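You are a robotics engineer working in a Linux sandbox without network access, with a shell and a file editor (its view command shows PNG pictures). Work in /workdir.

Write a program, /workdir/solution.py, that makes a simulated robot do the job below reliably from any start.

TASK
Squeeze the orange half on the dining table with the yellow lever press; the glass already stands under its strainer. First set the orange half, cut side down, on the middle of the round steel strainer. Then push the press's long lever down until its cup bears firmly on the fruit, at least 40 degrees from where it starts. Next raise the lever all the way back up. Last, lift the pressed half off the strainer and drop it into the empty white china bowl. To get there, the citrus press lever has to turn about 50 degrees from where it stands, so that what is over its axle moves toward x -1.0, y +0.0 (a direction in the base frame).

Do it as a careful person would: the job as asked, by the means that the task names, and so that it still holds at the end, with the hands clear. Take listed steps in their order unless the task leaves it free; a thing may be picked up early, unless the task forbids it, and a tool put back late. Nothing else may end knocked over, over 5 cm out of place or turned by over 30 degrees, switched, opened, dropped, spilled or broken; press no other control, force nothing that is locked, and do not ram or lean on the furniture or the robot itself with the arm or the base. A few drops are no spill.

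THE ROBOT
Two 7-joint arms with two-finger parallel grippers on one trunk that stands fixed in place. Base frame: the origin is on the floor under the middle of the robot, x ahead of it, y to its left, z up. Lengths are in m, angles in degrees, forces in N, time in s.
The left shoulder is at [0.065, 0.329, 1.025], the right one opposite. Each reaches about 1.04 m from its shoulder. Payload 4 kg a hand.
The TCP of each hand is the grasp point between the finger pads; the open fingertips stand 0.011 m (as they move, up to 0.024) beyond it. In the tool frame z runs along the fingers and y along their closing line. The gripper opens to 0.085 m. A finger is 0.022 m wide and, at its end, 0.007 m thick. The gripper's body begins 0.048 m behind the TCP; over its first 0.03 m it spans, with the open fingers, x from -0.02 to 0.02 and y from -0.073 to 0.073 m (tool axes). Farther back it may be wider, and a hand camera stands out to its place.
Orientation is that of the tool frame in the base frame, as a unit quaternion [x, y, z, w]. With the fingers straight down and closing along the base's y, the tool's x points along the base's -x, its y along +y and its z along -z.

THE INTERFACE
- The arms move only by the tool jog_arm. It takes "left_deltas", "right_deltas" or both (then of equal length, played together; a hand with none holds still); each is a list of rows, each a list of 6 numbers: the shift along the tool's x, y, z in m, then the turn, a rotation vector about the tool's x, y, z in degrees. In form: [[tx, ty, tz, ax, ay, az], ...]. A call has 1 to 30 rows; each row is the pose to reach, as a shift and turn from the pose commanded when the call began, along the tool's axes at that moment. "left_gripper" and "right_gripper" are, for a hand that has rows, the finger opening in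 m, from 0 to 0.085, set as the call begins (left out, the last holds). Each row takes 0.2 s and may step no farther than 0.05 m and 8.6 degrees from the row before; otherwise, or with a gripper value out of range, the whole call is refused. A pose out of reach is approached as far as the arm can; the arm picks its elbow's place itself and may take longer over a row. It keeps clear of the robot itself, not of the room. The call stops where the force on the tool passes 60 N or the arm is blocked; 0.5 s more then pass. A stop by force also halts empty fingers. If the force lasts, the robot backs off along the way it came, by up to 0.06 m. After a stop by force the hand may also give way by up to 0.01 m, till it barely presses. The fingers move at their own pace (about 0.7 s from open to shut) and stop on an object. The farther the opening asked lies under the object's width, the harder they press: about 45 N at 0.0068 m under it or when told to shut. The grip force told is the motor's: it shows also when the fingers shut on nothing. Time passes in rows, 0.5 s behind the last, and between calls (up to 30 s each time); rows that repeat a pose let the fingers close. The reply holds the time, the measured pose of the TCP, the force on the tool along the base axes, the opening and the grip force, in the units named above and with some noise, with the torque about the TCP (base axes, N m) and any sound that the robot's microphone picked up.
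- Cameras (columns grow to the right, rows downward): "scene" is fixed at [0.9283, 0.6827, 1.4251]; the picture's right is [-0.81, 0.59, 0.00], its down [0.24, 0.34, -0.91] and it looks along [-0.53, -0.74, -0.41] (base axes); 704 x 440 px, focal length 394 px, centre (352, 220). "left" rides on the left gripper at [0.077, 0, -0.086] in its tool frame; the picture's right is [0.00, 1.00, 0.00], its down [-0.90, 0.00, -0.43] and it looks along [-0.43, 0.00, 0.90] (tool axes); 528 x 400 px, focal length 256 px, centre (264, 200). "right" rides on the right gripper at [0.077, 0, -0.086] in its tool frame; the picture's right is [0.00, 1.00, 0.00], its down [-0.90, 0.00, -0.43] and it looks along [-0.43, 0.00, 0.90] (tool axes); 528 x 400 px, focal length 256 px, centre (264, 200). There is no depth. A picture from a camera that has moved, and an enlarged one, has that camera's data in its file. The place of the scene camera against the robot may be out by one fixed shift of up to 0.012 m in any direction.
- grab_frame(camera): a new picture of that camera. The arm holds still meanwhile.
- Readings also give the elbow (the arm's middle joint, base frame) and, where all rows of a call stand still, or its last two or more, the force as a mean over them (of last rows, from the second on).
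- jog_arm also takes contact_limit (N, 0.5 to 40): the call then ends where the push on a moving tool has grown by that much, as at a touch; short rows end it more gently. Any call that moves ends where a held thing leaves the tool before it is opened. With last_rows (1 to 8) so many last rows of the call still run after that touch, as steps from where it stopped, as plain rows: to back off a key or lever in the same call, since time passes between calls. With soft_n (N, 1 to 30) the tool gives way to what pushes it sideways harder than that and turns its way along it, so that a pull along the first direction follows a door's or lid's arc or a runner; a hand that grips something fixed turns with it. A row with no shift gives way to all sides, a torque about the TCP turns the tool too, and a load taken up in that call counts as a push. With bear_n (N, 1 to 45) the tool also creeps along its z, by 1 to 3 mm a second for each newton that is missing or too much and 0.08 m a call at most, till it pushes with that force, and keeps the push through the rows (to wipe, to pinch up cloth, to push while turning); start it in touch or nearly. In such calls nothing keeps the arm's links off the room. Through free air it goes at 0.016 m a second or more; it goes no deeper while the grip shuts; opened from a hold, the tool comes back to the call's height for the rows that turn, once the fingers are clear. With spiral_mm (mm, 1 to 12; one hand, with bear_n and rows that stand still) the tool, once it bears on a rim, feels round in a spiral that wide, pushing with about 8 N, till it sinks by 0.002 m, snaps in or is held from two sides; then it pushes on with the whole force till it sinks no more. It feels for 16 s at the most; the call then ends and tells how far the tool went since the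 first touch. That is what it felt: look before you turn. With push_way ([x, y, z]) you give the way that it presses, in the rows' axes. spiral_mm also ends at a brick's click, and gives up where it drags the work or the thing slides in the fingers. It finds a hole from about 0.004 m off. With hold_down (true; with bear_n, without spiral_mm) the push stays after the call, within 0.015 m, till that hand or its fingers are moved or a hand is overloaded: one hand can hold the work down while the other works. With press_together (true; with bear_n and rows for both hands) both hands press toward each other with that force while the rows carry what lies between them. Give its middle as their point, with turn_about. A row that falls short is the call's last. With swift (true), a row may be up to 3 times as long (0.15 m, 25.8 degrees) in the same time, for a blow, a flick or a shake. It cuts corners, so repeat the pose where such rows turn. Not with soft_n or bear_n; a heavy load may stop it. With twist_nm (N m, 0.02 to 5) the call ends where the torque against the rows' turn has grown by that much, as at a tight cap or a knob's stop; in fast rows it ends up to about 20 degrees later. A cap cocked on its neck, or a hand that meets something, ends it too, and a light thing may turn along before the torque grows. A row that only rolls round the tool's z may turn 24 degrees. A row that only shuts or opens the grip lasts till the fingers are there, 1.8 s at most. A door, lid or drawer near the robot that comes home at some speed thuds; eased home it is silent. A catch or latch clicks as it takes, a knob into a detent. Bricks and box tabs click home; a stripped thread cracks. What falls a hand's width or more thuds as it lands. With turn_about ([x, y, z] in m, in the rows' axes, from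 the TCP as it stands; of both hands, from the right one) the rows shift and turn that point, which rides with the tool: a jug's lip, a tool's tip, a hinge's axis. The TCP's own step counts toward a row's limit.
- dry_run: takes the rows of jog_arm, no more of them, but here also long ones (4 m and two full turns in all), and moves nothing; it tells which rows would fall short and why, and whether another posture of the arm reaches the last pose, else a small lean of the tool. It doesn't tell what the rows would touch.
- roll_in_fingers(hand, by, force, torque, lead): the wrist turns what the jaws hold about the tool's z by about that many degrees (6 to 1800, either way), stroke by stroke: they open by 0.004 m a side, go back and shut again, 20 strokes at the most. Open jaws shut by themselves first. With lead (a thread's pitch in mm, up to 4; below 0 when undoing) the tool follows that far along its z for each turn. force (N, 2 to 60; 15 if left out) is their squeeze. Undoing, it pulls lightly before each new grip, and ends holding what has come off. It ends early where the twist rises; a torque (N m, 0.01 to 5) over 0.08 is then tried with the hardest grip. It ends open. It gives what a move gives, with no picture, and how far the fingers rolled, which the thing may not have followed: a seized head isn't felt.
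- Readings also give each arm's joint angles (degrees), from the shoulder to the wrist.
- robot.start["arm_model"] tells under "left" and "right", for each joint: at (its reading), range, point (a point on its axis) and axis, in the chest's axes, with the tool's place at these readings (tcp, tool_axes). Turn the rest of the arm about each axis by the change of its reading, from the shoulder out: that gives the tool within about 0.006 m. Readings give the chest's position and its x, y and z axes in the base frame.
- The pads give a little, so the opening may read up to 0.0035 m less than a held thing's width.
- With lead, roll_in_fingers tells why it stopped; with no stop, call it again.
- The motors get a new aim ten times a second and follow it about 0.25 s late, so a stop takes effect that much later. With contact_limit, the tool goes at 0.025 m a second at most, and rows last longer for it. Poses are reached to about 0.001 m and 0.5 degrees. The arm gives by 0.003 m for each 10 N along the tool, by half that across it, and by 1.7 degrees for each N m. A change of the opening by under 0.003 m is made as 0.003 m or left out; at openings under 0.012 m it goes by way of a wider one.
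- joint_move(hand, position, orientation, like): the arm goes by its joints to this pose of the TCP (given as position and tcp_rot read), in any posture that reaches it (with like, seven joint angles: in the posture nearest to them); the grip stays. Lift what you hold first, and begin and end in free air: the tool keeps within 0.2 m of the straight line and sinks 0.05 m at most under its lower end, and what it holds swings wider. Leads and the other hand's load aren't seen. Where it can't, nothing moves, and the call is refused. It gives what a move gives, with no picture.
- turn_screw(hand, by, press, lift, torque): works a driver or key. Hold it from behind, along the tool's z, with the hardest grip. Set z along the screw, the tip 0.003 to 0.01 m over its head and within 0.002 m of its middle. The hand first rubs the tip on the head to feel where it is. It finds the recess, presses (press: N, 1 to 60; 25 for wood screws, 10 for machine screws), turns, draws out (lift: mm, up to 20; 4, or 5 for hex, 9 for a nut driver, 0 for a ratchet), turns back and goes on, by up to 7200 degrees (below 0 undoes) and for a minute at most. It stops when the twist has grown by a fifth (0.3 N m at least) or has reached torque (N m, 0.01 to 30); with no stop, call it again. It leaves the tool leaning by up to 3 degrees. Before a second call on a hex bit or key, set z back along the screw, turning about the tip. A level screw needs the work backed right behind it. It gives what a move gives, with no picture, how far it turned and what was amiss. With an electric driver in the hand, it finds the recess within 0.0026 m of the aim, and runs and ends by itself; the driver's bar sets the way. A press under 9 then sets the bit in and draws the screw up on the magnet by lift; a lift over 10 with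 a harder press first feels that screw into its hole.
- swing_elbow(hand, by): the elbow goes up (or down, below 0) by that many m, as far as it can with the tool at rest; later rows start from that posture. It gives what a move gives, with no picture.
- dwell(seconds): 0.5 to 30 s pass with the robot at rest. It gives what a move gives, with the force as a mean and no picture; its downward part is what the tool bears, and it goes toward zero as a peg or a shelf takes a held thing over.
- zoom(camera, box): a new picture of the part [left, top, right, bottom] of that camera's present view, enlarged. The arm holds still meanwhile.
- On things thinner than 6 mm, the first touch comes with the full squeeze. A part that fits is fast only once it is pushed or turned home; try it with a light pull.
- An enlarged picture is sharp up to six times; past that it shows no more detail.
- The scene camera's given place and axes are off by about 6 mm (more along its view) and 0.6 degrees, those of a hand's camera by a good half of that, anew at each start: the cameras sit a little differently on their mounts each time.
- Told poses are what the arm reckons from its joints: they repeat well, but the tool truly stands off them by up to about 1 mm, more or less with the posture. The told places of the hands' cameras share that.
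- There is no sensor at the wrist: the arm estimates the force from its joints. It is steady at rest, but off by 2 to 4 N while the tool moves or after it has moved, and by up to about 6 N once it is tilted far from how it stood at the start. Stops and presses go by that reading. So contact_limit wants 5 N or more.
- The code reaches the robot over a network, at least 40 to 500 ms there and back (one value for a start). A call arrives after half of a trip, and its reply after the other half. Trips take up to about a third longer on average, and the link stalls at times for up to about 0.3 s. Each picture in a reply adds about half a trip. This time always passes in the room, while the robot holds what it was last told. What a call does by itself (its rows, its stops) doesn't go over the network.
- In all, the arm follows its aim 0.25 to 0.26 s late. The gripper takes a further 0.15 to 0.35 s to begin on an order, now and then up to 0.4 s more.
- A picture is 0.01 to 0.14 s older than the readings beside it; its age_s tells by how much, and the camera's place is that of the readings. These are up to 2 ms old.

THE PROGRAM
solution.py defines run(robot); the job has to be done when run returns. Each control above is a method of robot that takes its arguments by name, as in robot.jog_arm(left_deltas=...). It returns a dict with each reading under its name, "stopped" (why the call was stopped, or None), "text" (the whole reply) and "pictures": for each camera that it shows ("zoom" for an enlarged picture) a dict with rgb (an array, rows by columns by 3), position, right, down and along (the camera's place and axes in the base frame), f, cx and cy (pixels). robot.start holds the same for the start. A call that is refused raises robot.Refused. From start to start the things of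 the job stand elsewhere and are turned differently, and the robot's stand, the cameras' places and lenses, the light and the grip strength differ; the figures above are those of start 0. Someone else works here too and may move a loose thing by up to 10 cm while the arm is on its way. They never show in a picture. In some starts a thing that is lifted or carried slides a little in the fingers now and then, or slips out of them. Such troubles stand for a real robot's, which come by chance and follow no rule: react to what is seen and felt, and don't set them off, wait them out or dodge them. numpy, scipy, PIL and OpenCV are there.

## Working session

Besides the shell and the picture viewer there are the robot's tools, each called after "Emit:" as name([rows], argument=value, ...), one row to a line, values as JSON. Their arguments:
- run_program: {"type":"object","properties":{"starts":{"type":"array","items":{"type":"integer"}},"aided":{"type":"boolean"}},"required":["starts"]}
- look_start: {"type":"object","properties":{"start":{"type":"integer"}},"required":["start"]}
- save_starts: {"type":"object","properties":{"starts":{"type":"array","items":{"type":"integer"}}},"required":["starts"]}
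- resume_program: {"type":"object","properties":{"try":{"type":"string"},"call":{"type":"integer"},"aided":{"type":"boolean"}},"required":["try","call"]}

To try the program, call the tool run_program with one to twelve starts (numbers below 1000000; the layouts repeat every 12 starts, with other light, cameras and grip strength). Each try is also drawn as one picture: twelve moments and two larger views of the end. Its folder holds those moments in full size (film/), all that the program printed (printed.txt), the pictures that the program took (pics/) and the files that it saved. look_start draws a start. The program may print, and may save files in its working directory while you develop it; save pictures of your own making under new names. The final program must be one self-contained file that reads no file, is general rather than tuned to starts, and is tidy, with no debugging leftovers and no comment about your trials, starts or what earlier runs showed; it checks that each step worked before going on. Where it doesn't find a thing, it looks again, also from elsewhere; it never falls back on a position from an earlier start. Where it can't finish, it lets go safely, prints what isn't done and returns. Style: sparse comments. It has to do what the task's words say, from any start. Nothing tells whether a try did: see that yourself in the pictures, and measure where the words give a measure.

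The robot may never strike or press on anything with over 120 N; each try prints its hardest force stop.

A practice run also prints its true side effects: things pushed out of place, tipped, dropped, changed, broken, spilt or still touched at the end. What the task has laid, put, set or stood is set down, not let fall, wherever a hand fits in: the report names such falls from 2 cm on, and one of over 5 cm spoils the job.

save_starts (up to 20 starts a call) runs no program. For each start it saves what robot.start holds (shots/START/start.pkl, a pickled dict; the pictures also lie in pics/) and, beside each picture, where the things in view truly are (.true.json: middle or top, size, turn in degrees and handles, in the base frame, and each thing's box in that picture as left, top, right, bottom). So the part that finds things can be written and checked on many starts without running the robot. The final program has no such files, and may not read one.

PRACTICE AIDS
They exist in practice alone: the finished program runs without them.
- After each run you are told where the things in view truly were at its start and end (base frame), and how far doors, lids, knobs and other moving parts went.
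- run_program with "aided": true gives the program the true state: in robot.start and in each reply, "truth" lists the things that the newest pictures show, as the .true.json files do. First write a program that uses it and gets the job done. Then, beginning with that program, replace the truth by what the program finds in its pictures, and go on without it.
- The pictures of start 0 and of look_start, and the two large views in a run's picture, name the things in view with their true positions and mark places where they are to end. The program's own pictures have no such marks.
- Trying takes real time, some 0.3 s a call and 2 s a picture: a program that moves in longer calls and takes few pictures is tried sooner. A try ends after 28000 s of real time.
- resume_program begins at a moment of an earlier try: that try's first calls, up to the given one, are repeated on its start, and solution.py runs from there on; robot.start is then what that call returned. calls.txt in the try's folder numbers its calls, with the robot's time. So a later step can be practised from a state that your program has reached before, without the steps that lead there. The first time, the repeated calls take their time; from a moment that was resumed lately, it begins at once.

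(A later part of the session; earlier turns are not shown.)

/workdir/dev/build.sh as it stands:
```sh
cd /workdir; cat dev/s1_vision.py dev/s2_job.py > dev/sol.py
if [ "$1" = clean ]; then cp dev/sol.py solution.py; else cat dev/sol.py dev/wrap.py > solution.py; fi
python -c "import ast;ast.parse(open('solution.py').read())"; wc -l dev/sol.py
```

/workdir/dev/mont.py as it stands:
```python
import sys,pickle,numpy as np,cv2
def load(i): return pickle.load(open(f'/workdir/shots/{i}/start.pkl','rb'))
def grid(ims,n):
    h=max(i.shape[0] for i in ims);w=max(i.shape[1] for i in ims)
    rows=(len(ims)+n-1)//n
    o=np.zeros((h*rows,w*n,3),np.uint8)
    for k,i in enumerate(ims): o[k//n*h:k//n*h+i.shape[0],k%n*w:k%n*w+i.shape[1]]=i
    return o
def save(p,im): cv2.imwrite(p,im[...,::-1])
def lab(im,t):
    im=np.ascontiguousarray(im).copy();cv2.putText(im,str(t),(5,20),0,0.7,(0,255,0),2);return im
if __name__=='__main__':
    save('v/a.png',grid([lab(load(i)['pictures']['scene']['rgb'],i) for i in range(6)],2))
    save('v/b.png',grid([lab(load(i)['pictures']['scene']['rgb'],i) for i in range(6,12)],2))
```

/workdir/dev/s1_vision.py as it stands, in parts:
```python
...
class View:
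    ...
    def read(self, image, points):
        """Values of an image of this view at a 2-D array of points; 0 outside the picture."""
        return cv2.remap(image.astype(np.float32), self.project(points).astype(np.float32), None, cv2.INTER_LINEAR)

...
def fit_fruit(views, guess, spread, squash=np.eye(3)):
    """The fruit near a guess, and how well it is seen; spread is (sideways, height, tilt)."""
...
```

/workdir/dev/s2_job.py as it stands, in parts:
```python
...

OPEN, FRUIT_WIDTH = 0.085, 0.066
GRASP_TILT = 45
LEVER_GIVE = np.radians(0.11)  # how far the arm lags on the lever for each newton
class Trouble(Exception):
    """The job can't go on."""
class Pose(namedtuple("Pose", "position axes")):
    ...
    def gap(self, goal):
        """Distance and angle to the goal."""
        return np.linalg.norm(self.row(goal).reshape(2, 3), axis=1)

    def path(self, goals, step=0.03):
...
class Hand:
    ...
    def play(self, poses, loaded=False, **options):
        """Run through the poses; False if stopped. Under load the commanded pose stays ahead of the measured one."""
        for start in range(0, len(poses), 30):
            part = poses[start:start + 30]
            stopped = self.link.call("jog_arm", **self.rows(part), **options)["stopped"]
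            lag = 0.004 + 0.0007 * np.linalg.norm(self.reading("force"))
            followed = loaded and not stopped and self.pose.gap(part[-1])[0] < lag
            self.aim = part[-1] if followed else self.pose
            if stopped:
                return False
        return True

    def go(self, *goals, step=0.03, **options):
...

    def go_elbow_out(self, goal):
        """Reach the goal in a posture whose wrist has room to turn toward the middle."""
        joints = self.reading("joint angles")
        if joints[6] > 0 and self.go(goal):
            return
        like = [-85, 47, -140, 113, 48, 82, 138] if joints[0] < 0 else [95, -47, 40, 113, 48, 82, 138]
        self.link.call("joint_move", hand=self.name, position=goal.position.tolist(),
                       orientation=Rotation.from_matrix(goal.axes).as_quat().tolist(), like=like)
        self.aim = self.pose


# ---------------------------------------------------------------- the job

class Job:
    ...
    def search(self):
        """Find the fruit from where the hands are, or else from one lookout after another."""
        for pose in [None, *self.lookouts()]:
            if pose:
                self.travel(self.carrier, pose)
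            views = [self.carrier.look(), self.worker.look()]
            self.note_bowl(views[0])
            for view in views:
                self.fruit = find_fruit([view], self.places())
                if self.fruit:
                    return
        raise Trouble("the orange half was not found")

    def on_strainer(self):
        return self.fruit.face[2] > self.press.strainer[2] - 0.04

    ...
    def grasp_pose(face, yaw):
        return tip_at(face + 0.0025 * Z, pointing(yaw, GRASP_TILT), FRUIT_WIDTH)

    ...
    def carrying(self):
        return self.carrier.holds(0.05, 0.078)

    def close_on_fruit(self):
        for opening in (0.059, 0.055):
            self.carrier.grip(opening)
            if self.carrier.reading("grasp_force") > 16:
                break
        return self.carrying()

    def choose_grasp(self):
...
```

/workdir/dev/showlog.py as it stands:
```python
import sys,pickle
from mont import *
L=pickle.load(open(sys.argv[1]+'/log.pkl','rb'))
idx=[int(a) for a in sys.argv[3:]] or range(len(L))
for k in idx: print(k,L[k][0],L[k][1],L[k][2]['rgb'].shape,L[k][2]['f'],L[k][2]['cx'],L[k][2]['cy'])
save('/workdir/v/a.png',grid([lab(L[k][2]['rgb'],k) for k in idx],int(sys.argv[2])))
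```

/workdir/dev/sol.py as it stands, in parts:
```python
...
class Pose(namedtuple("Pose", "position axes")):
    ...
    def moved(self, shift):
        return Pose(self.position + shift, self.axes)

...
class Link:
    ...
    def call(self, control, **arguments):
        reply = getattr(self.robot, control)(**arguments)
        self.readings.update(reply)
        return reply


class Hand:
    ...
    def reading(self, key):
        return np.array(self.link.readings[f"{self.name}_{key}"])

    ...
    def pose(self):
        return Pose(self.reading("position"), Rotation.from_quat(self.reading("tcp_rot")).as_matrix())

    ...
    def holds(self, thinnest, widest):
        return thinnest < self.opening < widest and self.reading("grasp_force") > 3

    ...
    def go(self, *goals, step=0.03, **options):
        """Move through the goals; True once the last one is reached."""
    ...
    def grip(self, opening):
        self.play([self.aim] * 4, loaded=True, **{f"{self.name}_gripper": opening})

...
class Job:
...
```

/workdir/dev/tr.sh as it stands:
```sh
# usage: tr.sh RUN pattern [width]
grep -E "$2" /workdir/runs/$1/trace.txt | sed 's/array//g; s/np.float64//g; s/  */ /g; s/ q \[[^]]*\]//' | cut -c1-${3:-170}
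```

```bash
cd /workdir; grep -E "^(1[5-8]|2[1-3]) " runs/012_start5/trace.txt | sed 's/  */ /g' | cut -c1-200; for n in 0 2 3 4 6 7 8 9 10 11 13; do echo == $n; sh dev/tr.sh 012_start$n "close_on|left the tool" 140 | sed 's/close_on_fruit<pick_from_//; s/stopped in.*//' | awk 'NR<=2 || /left|</ {print; next} {last=$0} END{print last}' | head -7; done
```

```text
15 23.9 l pick_from_table<pick 6 [0.4988, 0.1239, 0.8633] F [-1.3, 0.5, -2.3] w 0.0659 17.7 q [173, -64, 102, 135, 116, 92, 50] 
16 25.4 l travel<set_on_strainer 12 [0.513, 0.0822, 0.9006] F [-1.0, 0.7, -2.6] w 0.0659 17.7 q [176, -67, 92, 126, 111, 99, 59] 
17 26.3 l travel<set_on_strainer 10 [0.5139, 0.0822, 0.9035] F [-1.4, -0.2, -3.4] w 0.0659 17.9 q [175, -67, 92, 126, 111, 99, 59] 
18 27.3 l travel<set_on_strainer 10 [0.5171, 0.0751, 0.911] F [-1.0, 0.4, -2.4] w 0.0659 18.0 q [175, -62, 95, 124, 108, 92, 59] 
21 29.0 l set_on_strainer<load 20 [0.5204, 0.0729, 0.9142] F [-1.6, 1.8, -3.6] w 0.0659 17.6 q [175, -61, 95, 123, 108, 92, 60] 
22 30.2 l set_on_strainer<load 19 [0.5283, 0.0661, 0.9197] F [-1.3, 1.0, -2.7] w 0.0659 18.0 q [176, -66, 91, 121, 109, 97, 63] 
23 31.1 l set_on_strainer<load 18 [0.5304, 0.0645, 0.9224] F [-0.5, 1.2, -3.0] w 0.0659 18.3 q [176, -65, 91, 120, 109, 96, 64] 
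== 0
15 22.0 l table 4 [0.4853, 0.045, 0.8131] F [1.1, -0.7, 0.6] w 0.0651 27.3 
40 54.1 l strainer 4 [0.6754, -0.1713, 0.9838] F [-0.2, -0.8, -0.3] w 0.0651 25.7 
250 311.2 l strainer 4 [0.6748, -0.1695, 0.983] F [1.1, -0.1, -0.3] w 0.0651 27.4 
== 2
14 35.2 l table 4 [0.5002, 0.1151, 0.8135] F [-1.7, -0.2, -0.6] w 0.0655 13.1 
15 36.8 l table 4 [0.5002, 0.1151, 0.8135] F [-1.6, -0.2, -0.6] w 0.0647 21.6 
108 182.3 l strainer 4 [0.679, -0.0701, 0.9813] F [-1.4, 0.6, 0.2] w 0.0655 22.1 
== 3
15 31.9 l table 4 [0.5186, 0.2843, 0.8147] F [0.4, -0.6, 0.1] w 0.0644 25.2 
40 60.7 l strainer 4 [0.6766, -0.0691, 0.9859] F [0.7, 1.3, 0.7] w 0.0641 27.4 
158 209.4 l strainer 4 [0.676, -0.0695, 0.9842] F [-0.4, -0.7, 2.0] w 0.0641 28.9 
== 4
14 33.4 l table 4 [0.5054, 0.1087, 0.8133] F [3.2, -2.4, 1.1] w 0.0657 15.9 
15 34.8 l table 4 [0.5053, 0.1087, 0.8134] F [2.9, -2.7, 1.2] w 0.0653 24.5 
162 230.6 l strainer 4 [0.675, -0.1702, 0.9823] F [4.2, -2.4, 1.7] w 0.066 16.2 
== 6
14 32.4 l table 4 [0.5072, 0.1942, 0.8128] F [-1.3, -0.3, -1.5] w 0.0653 18.5 
40 63.8 l strainer 4 [0.6751, -0.0695, 0.982] F [-1.1, 1.0, -1.4] w 0.0653 18.6 
186 250.3 l strainer 4 [0.6769, -0.0708, 0.9807] F [-0.4, 1.4, 2.0] w 0.0655 18.4 
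== 7
14 24.9 l table 4 [0.4972, 0.1041, 0.8129] F [-2.2, -0.8, 0.2] w 0.0644 22.7 
80 148.9 l strainer 4 [0.6775, -0.1206, 0.9824] F [-2.9, -0.1, 2.8] w 0.0644 22.8 
81 150.7 l pick_from_strainer<pick 8 [0.6581, -0.1195, 1.002] F [-2.1, 0.4, -0.9] w 0.0577 0.1 
94 171.2 l pick_from_strainer<pick 8 [0.6522, -0.1209, 1.0042] F [-1.9, -0.4, -1.0] w 0.0583 0.0 
107 191.6 l pick_from_strainer<pick 8 [0.6518, -0.1216, 0.9988] F [-2.0, -0.4, 0.1] w 0.0577 0.0 
120 212.4 l pick_from_strainer<pick 8 [0.6467, -0.1233, 1.003] F [-2.4, -0.3, -0.2] w 0.0577 0.0 
133 233.3 l pick_from_strainer<pick 8 [0.6412, -0.1233, 1.004] F [-2.6, -0.2, -0.3] w 0.058 0.1 
== 8
14 34.6 l table 4 [0.479, 0.1262, 0.8132] F [-0.6, 0.0, 4.4] w 0.0653 18.4 
39 67.6 l strainer 4 [0.6775, -0.1205, 0.9827] F [0.6, -0.4, 3.5] w 0.0653 18.3 
234 333.8 l strainer 4 [0.6801, -0.12, 0.9818] F [0.7, -1.9, 2.2] w 0.0653 18.7 
== 9
14 38.9 l table 4 [0.4938, 0.027, 0.8136] F [-3.3, 0.2, 3.4] w 0.0653 22.1 
39 78.1 l strainer 4 [0.6744, -0.121, 0.9836] F [-1.5, -0.2, 2.1] w 0.0653 21.7 
170 301.0 l travel<set_in_bowl 7 [0.5937, 0.1929, 0.951] F [-2.1, 0.1, 0.9] w 0.0595 0.0 
157 277.4 l strainer 4 [0.6757, -0.1206, 0.9824] F [-3.1, 1.1, 0.6] w 0.0656 22.1 
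== 10
15 36.3 l table 4 [0.5047, 0.2136, 0.8136] F [-0.1, 1.6, 4.0] w 0.0653 17.7 
40 73.2 l strainer 4 [0.6755, -0.0716, 0.9833] F [-0.6, 0.5, 1.0] w 0.0653 18.0 
248 367.5 l strainer 4 [0.6769, -0.0702, 0.9824] F [-1.0, 0.7, -0.4] w 0.0655 19.2 
== 11
14 24.1 l table 4 [0.5116, 0.0966, 0.8128] F [0.6, -0.4, -0.1] w 0.0651 20.4 
15 26.5 l pick_from_table<pick 6 [0.5107, 0.0968, 0.8624] F [1.5, 1.0, -0.2] w 0.0592 0.1 
79 124.3 l pick_from_strainer<pick 8 [0.6315, -0.1684, 1.0251] F [1.8, 1.5, -0.3] w 0.0588 0.0 
240 379.8 l strainer 4 [0.6734, -0.1692, 0.9814] F [1.8, 0.3, 2.7] w 0.0655 19.4 
== 13
14 38.7 l table 4 [0.4939, 0.177, 0.8126] F [1.9, -0.4, -1.1] w 0.0655 19.9 
15 41.1 l pick_from_table<pick 6 [0.4937, 0.1773, 0.8628] F [1.4, 0.4, -0.2] w 0.0595 0.0 
29 65.4 l travel<set_on_strainer 14 [0.5166, 0.1003, 0.9147] F [2.4, 0.0, -1.3] w 0.0592 0.1 
42 86.9 l pick_from_table<pick 6 [0.514, 0.1294, 0.8633] F [1.6, -0.3, -0.7] w 0.0588 0.0 
80 148.1 l pick_from_strainer<pick 8 [0.6493, -0.0699, 1.0112] F [2.2, -0.3, -0.1] w 0.0588 0.1 
135 255.6 l travel<set_in_bowl 15 [0.5623, 0.0427, 1.04] F [1.6, 1.1, -0.8] w 0.0588 0.1 
132 249.3 l strainer 4 [0.6751, -0.0709, 0.9824] F [-0.1, -0.7, 0.6] w 0.0655 19.7 
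```

```bash
cd /workdir; sed -n 1,3p runs/012_start7/calls.txt | cut -c1-200; sed -n 76,84p runs/012_start7/calls.txt | cut -c1-160; sh dev/tr.sh 012_start7 "^(7[5-9]|8[01]) " 200; sh dev/tr.sh 012_start13 "close_on|left the tool|find_fruit" 150 | cut -c1-130
```

```text
1 2.1 s jog_arm
2 4.3 s jog_arm
3 4.8 s grab_frame
76 141.1 s grab_frame
77 141.7 s grab_frame
78 143.5 s jog_arm
79 146.3 s jog_arm
80 148.9 s jog_arm
81 150.7 s jog_arm
82 152.6 s jog_arm
83 154.8 s jog_arm
84 155.2 s grab_frame
75 140.7 l pick_from_strainer<pick 4 [0.6255, -0.1197, 1.0237] F [-2.8, -0.1, -0.4] w 0.0803 0.0 
76 pic 23 left pick_from_strainer<pick
77 pic 24 right pick_from_strainer<pick
78 143.5 l pick_from_strainer<pick 3 [0.6521, -0.1194, 1.0059] F [-2.7, -0.9, -0.3] w 0.0803 0.1 
79 146.3 l pick_from_strainer<pick 9 [0.6776, -0.1209, 0.9803] F [-2.4, -1.0, 0.7] w 0.0803 0.0 
80 148.9 l close_on_fruit<pick_from_strainer 4 [0.6775, -0.1206, 0.9824] F [-2.9, -0.1, 2.8] w 0.0644 22.8 
81 150.7 l pick_from_strainer<pick 8 [0.6581, -0.1195, 1.002] F [-2.1, 0.4, -0.9] w 0.0577 0.1 stopped in row 4 (left hand): the held thing left the tool; the commanded pose is now the 
 find_fruit (([0.499, 0.178, 0.79 ]), 0.1, 'err', (([-0.1, 1. , -0.5]), 0)) 0.07s
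 find_fruit (([0.499, 0.177, 0.79 ]), 0.0, 'err', (([ 0.1, 0.4, -0.2]), 0)) 0.04s
 find_fruit (([0.499, 0.177, 0.79 ]), 0.0, 'err', (([-0.1, 0.1, -0.2]), 0)) 0.03s
14 38.7 l close_on_fruit<pick_from_table 4 [0.4939, 0.177, 0.8126] F [1.9, -0.4, -1.1] w 0.0655 19.9 
15 41.1 l pick_from_table<pick 6 [0.4937, 0.1773, 0.8628] F [1.4, 0.4, -0.2] w 0.0595 0.0 stopped in row 6 (left hand): the held t
 find_fruit (([0.503, 0.17 , 0.79 ]), 0.1, 'err', (([0.2, 0.2, 0. ]), 0)) 0.06s
 find_fruit (([0.503, 0.17 , 0.79 ]), 0.1, 'err', (([0.2, 0.4, 0. ]), 0)) 0.04s
 find_fruit (([0.503, 0.17 , 0.79 ]), 0.3, 'err', (([-0.1, 0. , 0. ]), 0)) 0.16s
27 61.5 l close_on_fruit<pick_from_table 4 [0.4984, 0.1695, 0.8132] F [0.9, -1.3, -1.3] w 0.0651 19.7 
29 65.4 l travel<set_on_strainer 14 [0.5166, 0.1003, 0.9147] F [2.4, 0.0, -1.3] w 0.0592 0.1 stopped in row 4 (left hand): the hel
 find_fruit (([0.519, 0.129, 0.79 ]), 0.1, 'err', (([-0.4, 0.1, 0.3]), 0)) 0.14s
 find_fruit (([0.519, 0.129, 0.79 ]), 0.1, 'err', (([-0.2, 0.4, 0.1]), 0)) 0.04s
 find_fruit (([0.518, 0.129, 0.79 ]), 0.2, 'err', (([-0.6, -0.1, 0. ]), 0)) 0.04s
41 84.8 l close_on_fruit<pick_from_table 4 [0.5137, 0.1292, 0.8132] F [0.8, -0.6, -0.3] w 0.0655 17.7 
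42 86.9 l pick_from_table<pick 6 [0.514, 0.1294, 0.8633] F [1.6, -0.3, -0.7] w 0.0588 0.0 stopped in row 6 (left hand): the held t
 find_fruit (([0.521, 0.124, 0.79 ]), 0.1, 'err', (([0.2, 0.1, 0.2]), 0)) 0.05s
 find_fruit (([0.521, 0.124, 0.79 ]), 0.2, 'err', (([0.1, 0.1, 0.2]), 0)) 0.04s
 find_fruit (([0.521, 0.124, 0.79 ]), 0.5, 'err', (([-0.1, -0. , 0.2]), 0)) 0.08s
54 106.5 l close_on_fruit<pick_from_table 4 [0.5164, 0.1247, 0.8133] F [0.0, -0.8, -0.5] w 0.0651 18.7 
 find_fruit (([ 0.669, -0.07 , 0.962]), 1.2, 'err', (([-13.7, 0.3, 2.5]), 0)) 0.12s
79 146.3 l close_on_fruit<pick_from_strainer 4 [0.6774, -0.0694, 0.9827] F [-0.1, -0.7, -1.0] w 0.0655 19.6 
80 148.1 l pick_from_strainer<pick 8 [0.6493, -0.0699, 1.0112] F [2.2, -0.3, -0.1] w 0.0588 0.1 stopped in row 5 (left hand): the 
 find_fruit (([ 0.675, -0.07 , 0.961]), 1.0, 'err', (([-3.5, 0.5, 0.8]), 0)) 0.12s
 find_fruit (([ 0.673, -0.07 , 0.959]), 0.5, 'err', (([-5.3, 0.1, 0.3]), 0)) 0.13s
132 249.3 l close_on_fruit<pick_from_strainer 4 [0.6751, -0.0709, 0.9824] F [-0.1, -0.7, 0.6] w 0.0655 19.7 
135 255.6 l travel<set_in_bowl 15 [0.5623, 0.0427, 1.04] F [1.6, 1.1, -0.8] w 0.0588 0.1 stopped in row 5 (left hand): the held th
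 find_fruit None 0.13s
 find_fruit (([0.915, 0.231, 0.822]), 124.1, 'err', (([340.4, 322.9, -12.1]), 0)) 0.11s
 find_fruit None 0.05s
 find_fruit None 0.04s
 find_fruit (([0.914, 0.23 , 0.822]), 155.5, 'err', (([355.6, 332.7, -17.8]), 0)) 0.11s
 find_fruit None 0.04s
 find_fruit None 0.04s
 find_fruit (([0.915, 0.233, 0.822]), 145.8, 'err', (([351.2, 338.3, -16.4]), 0)) 0.11s
 find_fruit None 0.04s
 find_fruit None 0.07s
 find_fruit (([0.915, 0.231, 0.822]), 124.5, 'err', (([341. , 321.9, -12.2]), 0)) 0.11s
 find_fruit None 0.09s
 find_fruit None 0.04s
 find_fruit (([0.913, 0.234, 0.822]), 151.7, 'err', (([353.1, 338.2, -17.3]), 0)) 0.11s
 find_fruit None 0.04s
 find_fruit None 0.07s
 find_fruit (([0.914, 0.232, 0.822]), 145.1, 'err', (([350.3, 338.3, -16.3]), 0)) 0.12s
 find_fruit None 0.07s
 find_fruit None 0.04s
 find_fruit (([0.915, 0.232, 0.822]), 145.7, 'err', (([351.2, 337.5, -16.4]), 0)) 0.12s
 find_fruit None 0.06s
 find_fruit None 0.04s
 find_fruit (([0.916, 0.231, 0.822]), 124.7, 'err', (([341.7, 323.3, -12.2]), 0)) 0.12s
 find_fruit None 0.07s
 find_fruit None 0.04s
 find_fruit (([0.914, 0.231, 0.822]), 124.3, 'err', (([340.2, 322.6, -12.2]), 0)) 0.11s
 find_fruit None 0.04s
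```

```bash
cd /workdir/dev; python showlog.py ../runs/012_start7 3 8 10 12 23 24 27
```

```text
8 measure_press<set_on_strainer left (400, 528, 3) 255.9 264.0 200.0
10 set_on_strainer<load left (400, 528, 3) 255.9 264.0 200.0
12 set_on_strainer<load left (400, 528, 3) 255.9 264.0 200.0
23 pick_from_strainer<pick left (400, 528, 3) 255.9 264.0 200.0
24 pick_from_strainer<pick right (400, 528, 3) 255.9 264.0 200.0
27 pick_from_strainer<pick left (400, 528, 3) 255.9 264.0 200.0
```

View /workdir/v/a.png

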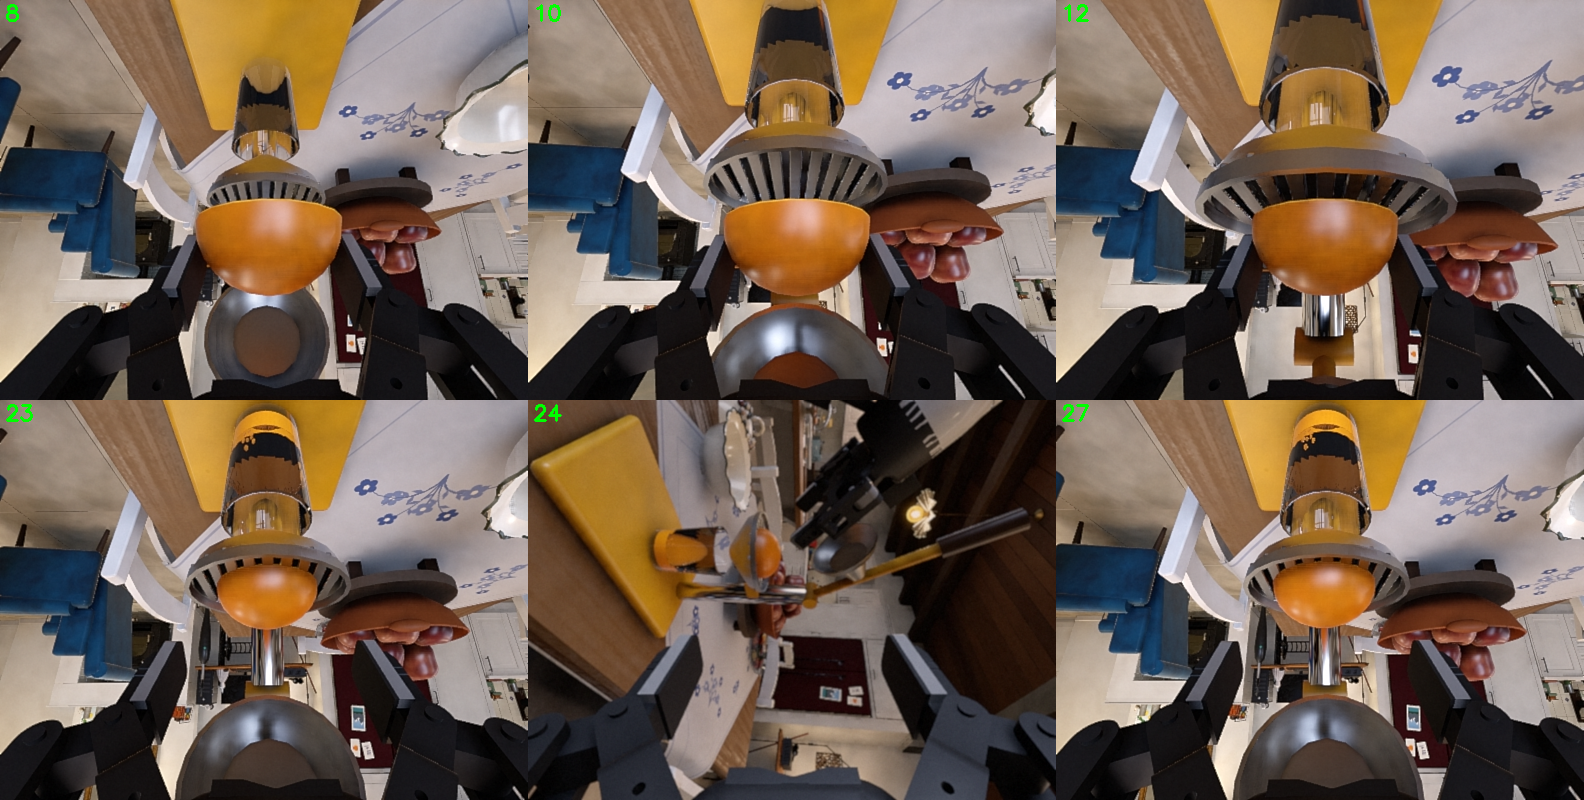

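```bash
cd /workdir; cat > dev/x1.py <<'E'

def run(robot):
    np.set_printoptions(precision=4, suppress=True, linewidth=200)
    job = Job(robot); h = job.carrier; link = job.link
    def st(tag):
        r = link.call('grab_frame', camera='left'); T = {t['name']: t for t in r['truth']}; o = T['orange half']
        print(tag, h.pose.position, 'w', h.opening, h.reading('grasp_force'), 'F', h.reading('force'), 'rel', ((np.array(o['centre']) - h.pose.position) * 1000).round(), o['tilt'], o['size'])
    g = h.pose
    for op, dz in ((0.059, 0), (0.0, 0), (0.05, -0.002)):
        h.go(g.moved(dz * Z)); h.grip(op); st('gripped %g' % op)
        for k in range(5):
            ok = h.go(h.aim.moved(0.004 * Z)); st('  up')
            if not h.holds(0.045, 0.08): break
        h.go(g.moved(0.002*Z)); h.grip(0.08)
E
cat dev/sol.py dev/x1.py > solution.py
```

```text
(no output)
```

Emit:
resume_program(try="012_start7", call=79, aided=true)

```text
start 7: the program ran to its end; ended at 204 s after 44 calls; force stops 0; side effects: none; picture: runs/013_start7/film.png
truly, at the start (base frame, m): orange half middle [0.502, 0.104, 0.806], turned -121.0 degrees; citrus press strainer top [0.68, -0.12, 0.96], turned -90.0 degrees; citrus press lever middle [0.691, -0.12, 1.131], turned to 0.5 degrees (shut 0.0, open 60.0); china bowl middle [0.669, 0.184, 0.829], turned -178.0 degrees; china lid middle [0.65, 0.41, 0.84], turned -180.0 degrees
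truly, at the end (base frame, m): orange half middle [0.69, -0.121, 0.975], turned -123.0 degrees; citrus press strainer top [0.68, -0.12, 0.96], turned -90.0 degrees; citrus press lever middle [0.691, -0.12, 1.131], turned to 0.4 degrees (shut 0.0, open 60.0); china bowl middle [0.669, 0.184, 0.829], turned -178.0 degrees; juice glass middle [0.68, -0.12, 0.858], turned -180.0 degrees; citrus press middle [0.66, -0.12, 0.908], turned -90.0 degrees; peach middle [0.962, 0.118, 0.918], turned 85.0 degrees; peach middle [1.013, 0.059, 0.915], turned -40.0 degrees; peach middle [1.014, 0.105, 0.968], turned -85.0 degrees; peach middle [0.987, 0.188, 0.917], turned 72.0 degrees; peach middle [1.036, 0.128, 0.901], turned -49.0 degrees; terracotta bowl middle [1.035, 0.13, 0.902], turned -168.0 degrees
truly, parts that move: citrus press lever turns from 0 (shut) to 60 (open) degrees: 0.5 at the start, -0 to 60 on the way, 0.4 at the end
gripped 0.059 [ 0.6773 -0.1207  0.9823] w 0.0644 23.0 F [-3.1 -0.1  3. ] rel [ 6. -1. -7.] 0 [0.072, 0.072, 0.032]
  up [ 0.6774 -0.1209  0.9842] w 0.0635 19.8 F [-2.1 -0.5 -0.5] rel [ 6. -1. -9.] 1 [0.072, 0.072, 0.032]
  up [ 0.6773 -0.1208  0.9898] w 0.06 6.7 F [-3.  -0.4  2.2] rel [  7.  -1. -15.] 0 [0.072, 0.072, 0.032]
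  up [ 0.6767 -0.1211  0.9935] w 0.058 0.5 F [-1.8  0.  -0.2] rel [  8.  -1. -19.] 0 [0.072, 0.072, 0.032]
gripped 0 [ 0.6763 -0.1199  0.9805] w 0.0632 38.7 F [-4.1  0.4  5.8] rel [12. -0. -6.] 0 [0.072, 0.072, 0.032]
  up [ 0.6764 -0.1198  0.9806] w 0.0629 37.7 F [-3.3 -1.3  2.2] rel [12. -0. -6.] 0 [0.072, 0.072, 0.032]
  up [ 0.6768 -0.1195  0.9834] w 0.0621 34.0 F [-1.9 -0.2 -0.5] rel [11. -2. -7.] 2 [0.072, 0.072, 0.032]
  up [ 0.6769 -0.1194  0.9877] w 0.0621 34.2 F [-1.6 -0.4 -1.4] rel [11. -2. -7.] 2 [0.072, 0.072, 0.032]
  up [ 0.6771 -0.1192  0.9921] w 0.0621 34.2 F [-1.5 -1.1 -0.3] rel [11. -2. -7.] 2 [0.072, 0.072, 0.032]
  up [ 0.6769 -0.1195  0.9962] w 0.0621 34.4 F [-1.2  0.3 -1.2] rel [11. -2. -7.] 2 [0.072, 0.072, 0.032]
gripped 0.05 [ 0.6771 -0.1212  0.9812] w 0.0609 41.2 F [-3.8  0.   3.6] rel [13. -1. -6.] 1 [0.072, 0.072, 0.032]
  up [ 0.6775 -0.1207  0.9817] w 0.0609 40.4 F [-2.2 -1.5  1.1] rel [13. -0. -6.] 1 [0.072, 0.072, 0.032]
  up [ 0.6783 -0.1208  0.9844] w 0.0603 39.8 F [-2.9  0.3 -1.6] rel [14. -1. -5.] 2 [0.072, 0.072, 0.032]
  up [ 0.6783 -0.1209  0.9887] w 0.0603 39.8 F [-2.1  0.3 -1. ] rel [13. -1. -6.] 2 [0.072, 0.072, 0.032]
  up [ 0.6781 -0.121   0.993 ] w 0.0603 39.5 F [-2.2 -0.9 -1.6] rel [14. -1. -7.] 2 [0.072, 0.072, 0.032]
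  up [ 0.6783 -0.121   0.9969] w 0.0603 39.6 F [-1.8 -0.6 -2.9] rel [14. -1. -7.] 2 [0.072, 0.072, 0.032]
```

```bash
cd /workdir/dev; python - <<'E'
import sys; sys.path.insert(0,'/workdir/dev')
from mont import load
import numpy as np
s=load(0)
for h in ('left','right'): print([j['range'] for j in (s['arm_model'][h]['joints'] if isinstance(s['arm_model'][h],dict) and 'joints' in s['arm_model'][h] else s['arm_model'][h])])
for i in range(20):
    s=load(i); print(i,np.round(s['left_joint angles']).astype(int).tolist(),np.round(s['right_joint angles']).astype(int).tolist(),s['left_position'],s['chest position'])
E
cd ..; for n in 0 2 3 4 5 6 7 8 9 10 11 13; do echo -n "$n: "; grep -E " l " runs/012_start$n/trace.txt | grep -o "q \[[^]]*\]" | tr -d 'q[],' | awk '{for(i=1;i<=7;i++){if(NR==1||$i<lo[i])lo[i]=$i; if(NR==1||$i>hi[i])hi[i]=$i}} END{for(i=1;i<=7;i++)printf "%d..%d ",lo[i],hi[i]; printf " | "}'; grep -E " r " runs/012_start$n/trace.txt | grep -o "q \[[^]]*\]" | tr -d 'q[],' | awk '{for(i=1;i<=7;i++){if(NR==1||$i<lo[i])lo[i]=$i; if(NR==1||$i>hi[i])hi[i]=$i}} END{for(i=1;i<=7;i++)printf "%d..%d ",lo[i],hi[i]; print ""}'; done
```

```text
0: 64..92 -36..56 33..56 52..126 2..37 -11..70 111..143  | 86..102 -102..-38 35..70 90..116 28..40 65..74 138..155 
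2: -79..29 22..60 -140..-40 62..132 38..122 30..85 27..148  | -94..-34 36..98 -140..-92 58..121 -1..43 6..70 92..155 
3: -79..21 35..71 -140..-55 48..139 48..125 50..98 33..140  | 87..142 -101..-38 35..88 63..125 3..50 5..74 89..148 
4: -79..42 26..66 -140..-38 42..131 44..120 36..94 29..136  | 87..135 -105..-38 35..80 50..120 3..40 28..84 91..155 
5: 100..176 -71..-26 35..112 116..136 48..124 55..99 44..128  | 87..105 -101..-38 35..73 104..115 34..41 47..74 138..148 
6: -79..25 24..64 -140..-48 58..140 46..131 38..89 32..143  | -94..-35 36..98 -140..-92 60..122 -1..43 5..70 92..153 
7: 19..87 -36..52 -26..56 64..133 -6..39 -23..70 103..175  | 86..138 -102..-38 35..83 59..123 3..42 17..74 91..152 
8: -79..36 21..68 -140..-40 34..137 46..122 33..97 24..144  | 87..138 -102..-38 35..83 58..123 3..43 16..76 90..152 
9: -79..36 3..53 -140..-37 62..120 34..109 31..81 33..135  | 86..138 -102..-38 35..82 57..123 3..43 17..77 90..152 
10: -79..25 25..53 -140..-46 72..135 48..117 50..80 24..130  | 87..106 -100..-38 35..73 104..116 34..41 48..74 138..148 
11: -152..-83 -61..37 -176..-116 43..128 -22..42 -21..88 125..176  | 87..135 -106..-38 35..80 52..120 4..41 28..82 91..154 
13: -79..28 22..64 -140..-42 21..140 44..128 32..80 30..162  | 86..142 -101..-38 35..87 63..124 2..49 6..74 89..149 Traceback (most recent call last):
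  File "<stdin>", line 5, in <module>
TypeError: string indices must be integers, not 'str'
```

```bash
cd /workdir/dev; cat kin.py; python - <<'E'
import sys; sys.path.insert(0,'/workdir/dev')
from mont import load
import numpy as np
s=load(0)
print(str(s['arm_model']['left'])[:900])
for i in range(20):
    s=load(i); print(i,np.round(s['left_joint angles']).astype(int).tolist(),np.round(s['right_joint angles']).astype(int).tolist(),s['left_position'],s['chest position'])
E
```

```text
import numpy as np,pickle
from scipy.spatial.transform import Rotation as Rot
from scipy.optimize import least_squares
from lib import *
from mont import load
np.set_printoptions(precision=3,suppress=True,linewidth=160)
def fk(m,q):
    R=np.eye(3);t=np.array([0,0,1.0249]);pts=[];ax=[]
    for a,p,at,qq in zip(m['axis'],m['point'],m['at'],q):
        p=np.array(p);pts.append(R@p+t);ax.append(R@unit(a))
        r=Rot.from_rotvec(unit(a)*np.radians(qq-at)).as_matrix()
        t=t+R@(p-r@p);R=R@r
    return R@np.array(m['tcp'])+t,R@np.array(m['tool_axes']).T,np.array(pts),np.array(ax)
def track(m,q,p,R,it=30):
    lo,hi=np.array(m['range']).T;q=np.array(q,float)
    for _ in range(it):
        p0,R0,pts,ax=fk(m,q)
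        e=np.r_[p-p0,0.3*Rot.from_matrix(R@R0.T).as_rotvec()]
        J=np.c_[np.cross(ax,p0-pts),0.3*ax].T
        Jp=J.T@np.linalg.inv(J@J.T+1e-4*np.eye(6))
        g=-((q-(lo+hi)/2)/((hi-lo)/2))**7*0.03
        q=np.clip(q+np.degrees(Jp@e+(np.eye(7)-Jp@J)@g),lo,hi)
    return q,np.linalg.norm(e)
def follow(m,q,poses):
    for name,p,R in poses:
        p0,R0,_,_=fk(m,q);rv=Rot.from_matrix(R0.T@R).as_rotvec()
        for s in np.linspace(0,1,15)[1:]:
            q,e=track(m,q,p0+s*(p-p0),R0@Rot.from_rotvec(rv*s).as_matrix(),5)
        print(name,q.round(),round(e,3),fk(m,q)[2][3])
    return q
def lev(P,a,phi,side,flip=1,r=0.25):
    e=np.radians(60-a);u=np.array([-np.cos(e),0,np.sin(e)]);n=np.array([np.sin(e),0,np.cos(e)])
    z=-u*np.cos(np.radians(phi))+side*np.array([0,1,0])*np.sin(np.radians(phi))
    y=n*side*flip
    return P+r*u,np.c_[np.cross(y,z),y,z]
if __name__=='__main__':
  for st,h,side in((0,'right',1),(1,'right',1),(0,'left',-1),(1,'left',-1),(11,'left',-1)):
    m=load(st)['arm_model'][h]
    for phi in (60,):
      for y in(-0.17,):
        print('----',st,h,phi,y,m['at'])
        P=np.array([0.765,y,1.033])
        p,R=lev(P,0,phi,side)
        follow(m,m['at'],[('pre',p-0.1*R[:,2],R)]+[(a,*lev(P,a,phi,side)) for a in(0,20,40,57,0)])
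{'at': [99.72, -22.5, 72.94, 92.9, 21.53, 93.74, 153.43], 'range': [[-175.0, 175.0], [-126.0, 126.0], [-175.0, 175.0], [2.0, 145.0], [-175.0, 175.0], [-117.0, 117.0], [-175.0, 175.0]], 'point': [[0.06, 0.33, -0.1284], [0.0653, 0.3291, 0.0], [0.0852, 0.4074, 0.1944], [0.096, 0.4815, 0.3911], [0.2791, 0.3831, 0.407], [0.3736, 0.3355, 0.414], [0.3735, 0.3354, 0.2465]], 'axis': [[0.0, 0.0, -1.0], [0.9856, -0.1689, 0.0], [0.0646, 0.3772, 0.9239], [0.4383, 0.821, -0.3659], [0.8921, -0.4471, 0.0654], [0.4481, 0.894, 0.0003], [0.0004, 0.0001, -1.0]], 'slides': [False, False, False, False, False, False, False], 'tcp': [0.3736, 0.3354, 0.1045], 'tool_axes': [[-1.0, 0.0008, -0.0004], [0.0008, 1.0, 0.0001], [0.0004, 0.0001, -1.0]]}
0 [100, -22, 73, 93, 22, 94, 153] [104, -28, 70, 93, 26, 96, 147] [0.3736, 0.3355, 1.1291] [0.0002, 0.0001, 1.0249]
1 [-110, -22, -77, 90, -21, 95, -148] [-70, 25, -102, 90, 25, 95, 150] [0.374, 0.335, 1.1295] [-0.0001, -0.0002, 1.0247]
2 [-108, -17, -81, 90, -17, 93, -154] [-70, 25, -102, 90, 25, 95, 150] [0.3738, 0.3353, 1.1296] [-0.0001, -0.0, 1.0246]
3 [-109, -21, -78, 90, -20, 95, -149] [105, -28, 70, 93, 26, 97, 146] [0.3727, 0.335, 1.1286] [0.0001, -0.0001, 1.0246]
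4 [-107, -16, -81, 90, -16, 92, -155] [105, -28, 70, 93, 26, 97, 146] [0.3741, 0.3358, 1.1295] [0.0001, 0.0002, 1.0247]
5 [113, -38, 63, 93, 34, 104, 134] [105, -28, 70, 93, 26, 97, 146] [0.3736, 0.3356, 1.1288] [-0.0, 0.0002, 1.0248]
6 [-108, -17, -81, 90, -17, 93, -154] [-70, 25, -102, 90, 25, 95, 150] [0.3733, 0.3346, 1.1292] [0.0001, -0.0001, 1.0249]
7 [100, -22, 73, 93, 22, 94, 153] [104, -28, 70, 93, 26, 96, 147] [0.3734, 0.3356, 1.1292] [0.0002, 0.0001, 1.0248]
8 [-109, -21, -78, 90, -20, 94, -149] [104, -28, 70, 93, 26, 97, 146] [0.3737, 0.3351, 1.1291] [-0.0, 0.0, 1.0248]
9 [-106, -14, -84, 90, -13, 91, -158] [104, -28, 70, 93, 26, 96, 147] [0.3739, 0.3357, 1.1298] [0.0, -0.0001, 1.0249]
10 [-109, -21, -78, 90, -20, 94, -149] [105, -28, 70, 93, 26, 97, 146] [0.3729, 0.3353, 1.1289] [-0.0002, -0.0002, 1.0248]
11 [-69, 28, -104, 90, 27, 96, 147] [105, -28, 70, 93, 26, 97, 146] [0.3736, 0.3353, 1.1294] [-0.0001, -0.0001, 1.0248]
12 [-69, 28, -104, 90, 27, 96, 147] [105, -28, 70, 93, 26, 97, 146] [0.3741, 0.3347, 1.1297] [0.0, -0.0, 1.0247]
13 [-106, -14, -84, 90, -14, 91, -158] [104, -28, 70, 93, 26, 96, 147] [0.3734, 0.3355, 1.129] [0.0, -0.0001, 1.0248]
14 [110, -35, 65, 93, 32, 101, 137] [-70, 25, -102, 90, 25, 95, 150] [0.3739, 0.3357, 1.1295] [0.0001, -0.0, 1.0248]
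15 [-109, -21, -77, 90, -21, 95, -149] [-70, 25, -102, 90, 25, 95, 150] [0.3743, 0.3352, 1.13] [-0.0001, 0.0001, 1.0249]
16 [-107, -16, -81, 90, -16, 92, -155] [104, -28, 70, 93, 26, 97, 146] [0.3741, 0.3353, 1.1296] [-0.0001, 0.0001, 1.0247]
17 [-110, -22, -77, 90, -21, 95, -148] [-70, 25, -102, 90, 25, 95, 150] [0.3739, 0.3352, 1.1293] [-0.0001, 0.0, 1.0247]
18 [-110, -22, -77, 90, -21, 95, -148] [-70, 25, -102, 90, 25, 95, 150] [0.3737, 0.3349, 1.1293] [0.0001, -0.0, 1.0248]
19 [-109, -21, -78, 90, -20, 94, -149] [105, -28, 70, 93, 26, 97, 146] [0.3733, 0.3353, 1.1293] [0.0, 0.0, 1.0249]
```

```bash
cd /workdir; python - <<'E'
p='dev/s2_job.py'; s=open(p).read()
s=s.replace('''OPEN, FRUIT_WIDTH = 0.085, 0.066
''','''OPEN, FRUIT_WIDTH = 0.085, 0.063
ELBOW_OUT = [-85, 47, -140, 113, 48, 82, 138]  # joint angles that leave room for the whole job
''')
s=s.replace('''            if stopped:
                return False
        return True
''','''            if stopped or self.pose.gap(part[-1])[0] > lag + 0.015:
                return False
        return True
''')
a=s.index('    def go_elbow_out'); b=s.index('# ---------------------------------------------------------------- the job')
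s=s[:a]+'''    def go_elbow_out(self, goal):
        self.link.call("joint_move", hand=self.name, position=goal.position.tolist(),
                       orientation=Rotation.from_matrix(goal.axes).as_quat().tolist(), like=ELBOW_OUT)
        self.aim = self.pose


'''+s[b:]
s=s.replace('''        for opening in (0.059, 0.055):
            self.carrier.grip(opening)
            if self.carrier.reading("grasp_force") > 16:
                break
        return self.carrying()
''','''        self.carrier.grip(0.045)
        return self.carrying()
''')
s=s.replace("face + 0.0025 * Z","face + 0.0015 * Z")
s=s.replace('''                if self.fruit:
                    return
        raise Trouble("the orange half was not found")
''','''                if self.fruit:
                    if self.on_strainer():
                        self.fruit = fit_fruit(views, self.fruit, (0.01, 0.001, 0.02))[0]
                    return
        raise Trouble("the orange half was not found")
''')
open(p,'w').write(s)
E
sh dev/build.sh; sh dev/tr.sh 012_start13 "pic.*search" 60 | tail -n +9 | head -14 | tr '\n' ';'
```

```text
1003 dev/sol.py
84 pic 30 left search<load;85 pic 31 right search<load;123 pic 37 left search<unload;124 pic 38 right search<unload;137 pic 41 left search<unload;138 pic 42 right search<unload;142 pic 44 left search<unload;143 pic 45 right search<unload;147 pic 47 left search<unload;148 pic 48 right search<unload;152 pic 50 left search<unload;153 pic 51 right search<unload;157 pic 53 left search<unload;158 pic 54 right search<unload;
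```

Emit:
run_program(starts=[13,11,9,7,5,2], aided=true)

```text
start 13: the program ran to its end; ended at 283 s after 170 calls; force stops 0; side effects: citrus was pushed out of place; picture: runs/014_start13/film.png
truly, at the start (base frame, m): orange half middle [0.499, 0.177, 0.806], turned 140.0 degrees; citrus press strainer top [0.68, -0.07, 0.96], turned -90.0 degrees; citrus press lever middle [0.691, -0.07, 1.131], turned to 0.5 degrees (shut 0.0, open 60.0); china bowl middle [0.677, 0.255, 0.829], turned 93.0 degrees; china lid middle [0.65, 0.46, 0.84], turned -180.0 degrees
truly, at the end (base frame, m): orange half middle [0.677, 0.256, 0.809], turned 173.0 degrees; citrus press strainer top [0.766, -0.069, 0.96], turned -88.0 degrees; citrus press lever middle [0.777, -0.068, 1.132], turned to 0.1 degrees (shut 0.0, open 60.0); china bowl middle [0.677, 0.255, 0.829], turned 93.0 degrees; china lid middle [0.65, 0.46, 0.84], turned -180.0 degrees; juice glass middle [0.768, -0.07, 0.858], turned -178.0 degrees; citrus press middle [0.746, -0.069, 0.908], turned -88.0 degrees; peach middle [0.962, 0.168, 0.918], turned 85.0 degrees; peach middle [0.988, 0.238, 0.917], turned 72.0 degrees; peach middle [1.013, 0.155, 0.968], turned -85.0 degrees; peach middle [1.038, 0.23, 0.976], turned 62.0 degrees
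truly, parts that move: citrus press lever turns from 0 (shut) to 60 (open) degrees: 0.5 at the start, 0 to 60 on the way, 0.1 at the end

start 11: the program ran to its end; ended at 177 s after 93 calls; force stops 0; side effects: none; picture: runs/014_start11/film.png
truly, at the start (base frame, m): orange half middle [0.517, 0.097, 0.806], turned -153.0 degrees; citrus press strainer top [0.68, -0.17, 0.96], turned -90.0 degrees; citrus press lever middle [0.691, -0.17, 1.131], turned to 0.5 degrees (shut 0.0, open 60.0); china bowl middle [0.714, 0.077, 0.829], turned 97.0 degrees; china lid middle [0.65, 0.36, 0.84], turned -180.0 degrees; juice glass middle [0.68, -0.17, 0.858], turned 180.0 degrees
truly, at the end (base frame, m): orange half middle [0.714, 0.078, 0.81], turned -155.0 degrees; citrus press strainer top [0.682, -0.17, 0.96], turned -89.0 degrees; citrus press lever middle [0.694, -0.171, 1.132], turned to 0.2 degrees (shut 0.0, open 60.0); china bowl middle [0.714, 0.077, 0.829], turned 97.0 degrees; juice glass middle [0.682, -0.17, 0.858], turned -179.0 degrees; citrus press middle [0.662, -0.171, 0.908], turned -89.0 degrees; peach middle [0.962, 0.068, 0.918], turned 85.0 degrees; china lid middle [0.65, 0.36, 0.84], turned -180.0 degrees; peach middle [0.988, 0.138, 0.917], turned 72.0 degrees; peach middle [1.013, 0.055, 0.968], turned -85.0 degrees; peach middle [1.013, 0.009, 0.915], turned -40.0 degrees; peach middle [1.038, 0.13, 0.976], turned 62.0 degrees; peach middle [1.036, 0.078, 0.901], turned -49.0 degrees; terracotta bowl middle [1.035, 0.08, 0.902], turned -168.0 degrees
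truly, parts that move: citrus press lever turns from 0 (shut) to 60 (open) degrees: 0.5 at the start, -0 to 60 on the way, 0.2 at the end

start 9: the program ran to its end; ended at 237 s after 124 calls; force stops 0; side effects: orange half is still touched; picture: runs/014_start9/film.png
truly, at the start (base frame, m): orange half middle [0.498, 0.028, 0.806], turned 154.0 degrees; citrus press strainer top [0.68, -0.12, 0.96], turned -90.0 degrees; citrus press lever middle [0.691, -0.12, 1.131], turned to 0.5 degrees (shut 0.0, open 60.0); china bowl middle [0.595, 0.193, 0.829], turned 177.0 degrees; china lid middle [0.65, 0.41, 0.84], turned -180.0 degrees
truly, at the end (base frame, m): orange half middle [0.594, 0.191, 0.936], turned 150.0 degrees; citrus press strainer top [0.681, -0.12, 0.96], turned -90.0 degrees; citrus press lever middle [0.692, -0.12, 1.132], turned to 0.2 degrees (shut 0.0, open 60.0); china bowl middle [0.595, 0.193, 0.829], turned 177.0 degrees; china lid middle [0.65, 0.41, 0.84], turned -180.0 degrees; juice glass middle [0.681, -0.12, 0.858], turned -180.0 degrees; citrus press middle [0.661, -0.12, 0.908], turned -90.0 degrees; peach middle [0.962, 0.118, 0.918], turned 85.0 degrees; peach middle [0.987, 0.188, 0.917], turned 72.0 degrees; peach middle [1.014, 0.105, 0.968], turned -85.0 degrees; peach middle [1.013, 0.059, 0.915], turned -40.0 degrees; peach middle [1.037, 0.18, 0.976], turned 62.0 degrees; peach middle [1.036, 0.128, 0.901], turned -49.0 degrees; terracotta bowl middle [1.035, 0.13, 0.902], turned -168.0 degrees
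truly, parts that move: citrus press lever turns from 0 (shut) to 60 (open) degrees: 0.5 at the start, -0 to 60 on the way, 0.2 at the end
Stopped, as the bowl can't be made out. Not done: put the pressed half into the bowl.

start 7: the program ran to its end; ended at 191 s after 92 calls; force stops 0; side effects: none; picture: runs/014_start7/film.png
truly, at the start (base frame, m): orange half middle [0.502, 0.104, 0.806], turned -121.0 degrees; citrus press strainer top [0.68, -0.12, 0.96], turned -90.0 degrees; citrus press lever middle [0.691, -0.12, 1.131], turned to 0.5 degrees (shut 0.0, open 60.0); china bowl middle [0.669, 0.184, 0.829], turned -178.0 degrees; china lid middle [0.65, 0.41, 0.84], turned -180.0 degrees
truly, at the end (base frame, m): orange half middle [0.666, 0.182, 0.81], turned -119.0 degrees; citrus press strainer top [0.68, -0.12, 0.96], turned -90.0 degrees; citrus press lever middle [0.691, -0.12, 1.132], turned to 0.1 degrees (shut 0.0, open 60.0); china bowl middle [0.669, 0.184, 0.829], turned -178.0 degrees; juice glass middle [0.68, -0.12, 0.858], turned -180.0 degrees; citrus press middle [0.66, -0.12, 0.908], turned -90.0 degrees; china lid middle [0.65, 0.41, 0.84], turned -180.0 degrees; peach middle [0.962, 0.118, 0.918], turned 85.0 degrees; peach middle [0.987, 0.188, 0.917], turned 72.0 degrees; peach middle [1.014, 0.105, 0.968], turned -85.0 degrees; peach middle [1.038, 0.18, 0.976], turned 62.0 degrees
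truly, parts that move: citrus press lever turns from 0 (shut) to 60 (open) degrees: 0.5 at the start, -0 to 60 on the way, 0.1 at the end

start 5: the program ran to its end; ended at 168 s after 93 calls; force stops 0; side effects: none; picture: runs/014_start5/film.png
truly, at the start (base frame, m): orange half middle [0.505, 0.124, 0.806], turned -107.0 degrees; citrus press strainer top [0.68, -0.07, 0.96], turned -90.0 degrees; citrus press lever middle [0.691, -0.07, 1.131], turned to 0.5 degrees (shut 0.0, open 60.0); china bowl middle [0.665, 0.21, 0.829], turned -180.0 degrees; china lid middle [0.65, 0.46, 0.84], turned -180.0 degrees
truly, at the end (base frame, m): orange half middle [0.666, 0.21, 0.809], turned -108.0 degrees; citrus press strainer top [0.68, -0.07, 0.96], turned -90.0 degrees; citrus press lever middle [0.691, -0.07, 1.131], turned to 0.4 degrees (shut 0.0, open 60.0); china bowl middle [0.665, 0.21, 0.829], turned -180.0 degrees; juice glass middle [0.68, -0.07, 0.858], turned -180.0 degrees; citrus press middle [0.66, -0.07, 0.908], turned -90.0 degrees; china lid middle [0.65, 0.46, 0.84], turned -180.0 degrees; peach middle [0.962, 0.168, 0.918], turned 85.0 degrees; peach middle [0.987, 0.238, 0.917], turned 72.0 degrees; peach middle [1.013, 0.155, 0.968], turned -85.0 degrees; peach middle [1.038, 0.23, 0.976], turned 62.0 degrees
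truly, parts that move: citrus press lever turns from 0 (shut) to 60 (open) degrees: 0.5 at the start, 0.3 to 60 on the way, 0.4 at the end

start 2: the program ran to its end; ended at 187 s after 105 calls; force stops 0; side effects: none; picture: runs/014_start2/film.png
truly, at the start (base frame, m): orange half middle [0.505, 0.115, 0.806], turned 20.0 degrees; citrus press strainer top [0.68, -0.07, 0.96], turned -90.0 degrees; citrus press lever middle [0.691, -0.07, 1.131], turned to 0.5 degrees (shut 0.0, open 60.0); china bowl middle [0.699, 0.239, 0.829], turned -9.0 degrees; china lid middle [0.65, 0.46, 0.84], turned -180.0 degrees
truly, at the end (base frame, m): orange half middle [0.693, 0.239, 0.809], turned 21.0 degrees; citrus press strainer top [0.682, -0.07, 0.96], turned -90.0 degrees; citrus press lever middle [0.693, -0.07, 1.132], turned to 0.1 degrees (shut 0.0, open 60.0); china bowl middle [0.699, 0.239, 0.829], turned -9.0 degrees; juice glass middle [0.682, -0.07, 0.858], turned -179.0 degrees; citrus press middle [0.662, -0.07, 0.908], turned -90.0 degrees; china lid middle [0.65, 0.46, 0.84], turned -180.0 degrees; peach middle [0.962, 0.168, 0.918], turned 85.0 degrees; peach middle [0.987, 0.238, 0.917], turned 72.0 degrees; peach middle [1.013, 0.155, 0.968], turned -85.0 degrees; peach middle [1.038, 0.23, 0.976], turned 62.0 degrees; peach middle [1.013, 0.109, 0.915], turned -40.0 degrees; peach middle [1.036, 0.178, 0.901], turned -49.0 degrees; terracotta bowl middle [1.035, 0.18, 0.902], turned -168.0 degrees
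truly, parts that move: citrus press lever turns from 0 (shut) to 60 (open) degrees: 0.5 at the start, 0 to 60 on the way, 0.1 at the end
```

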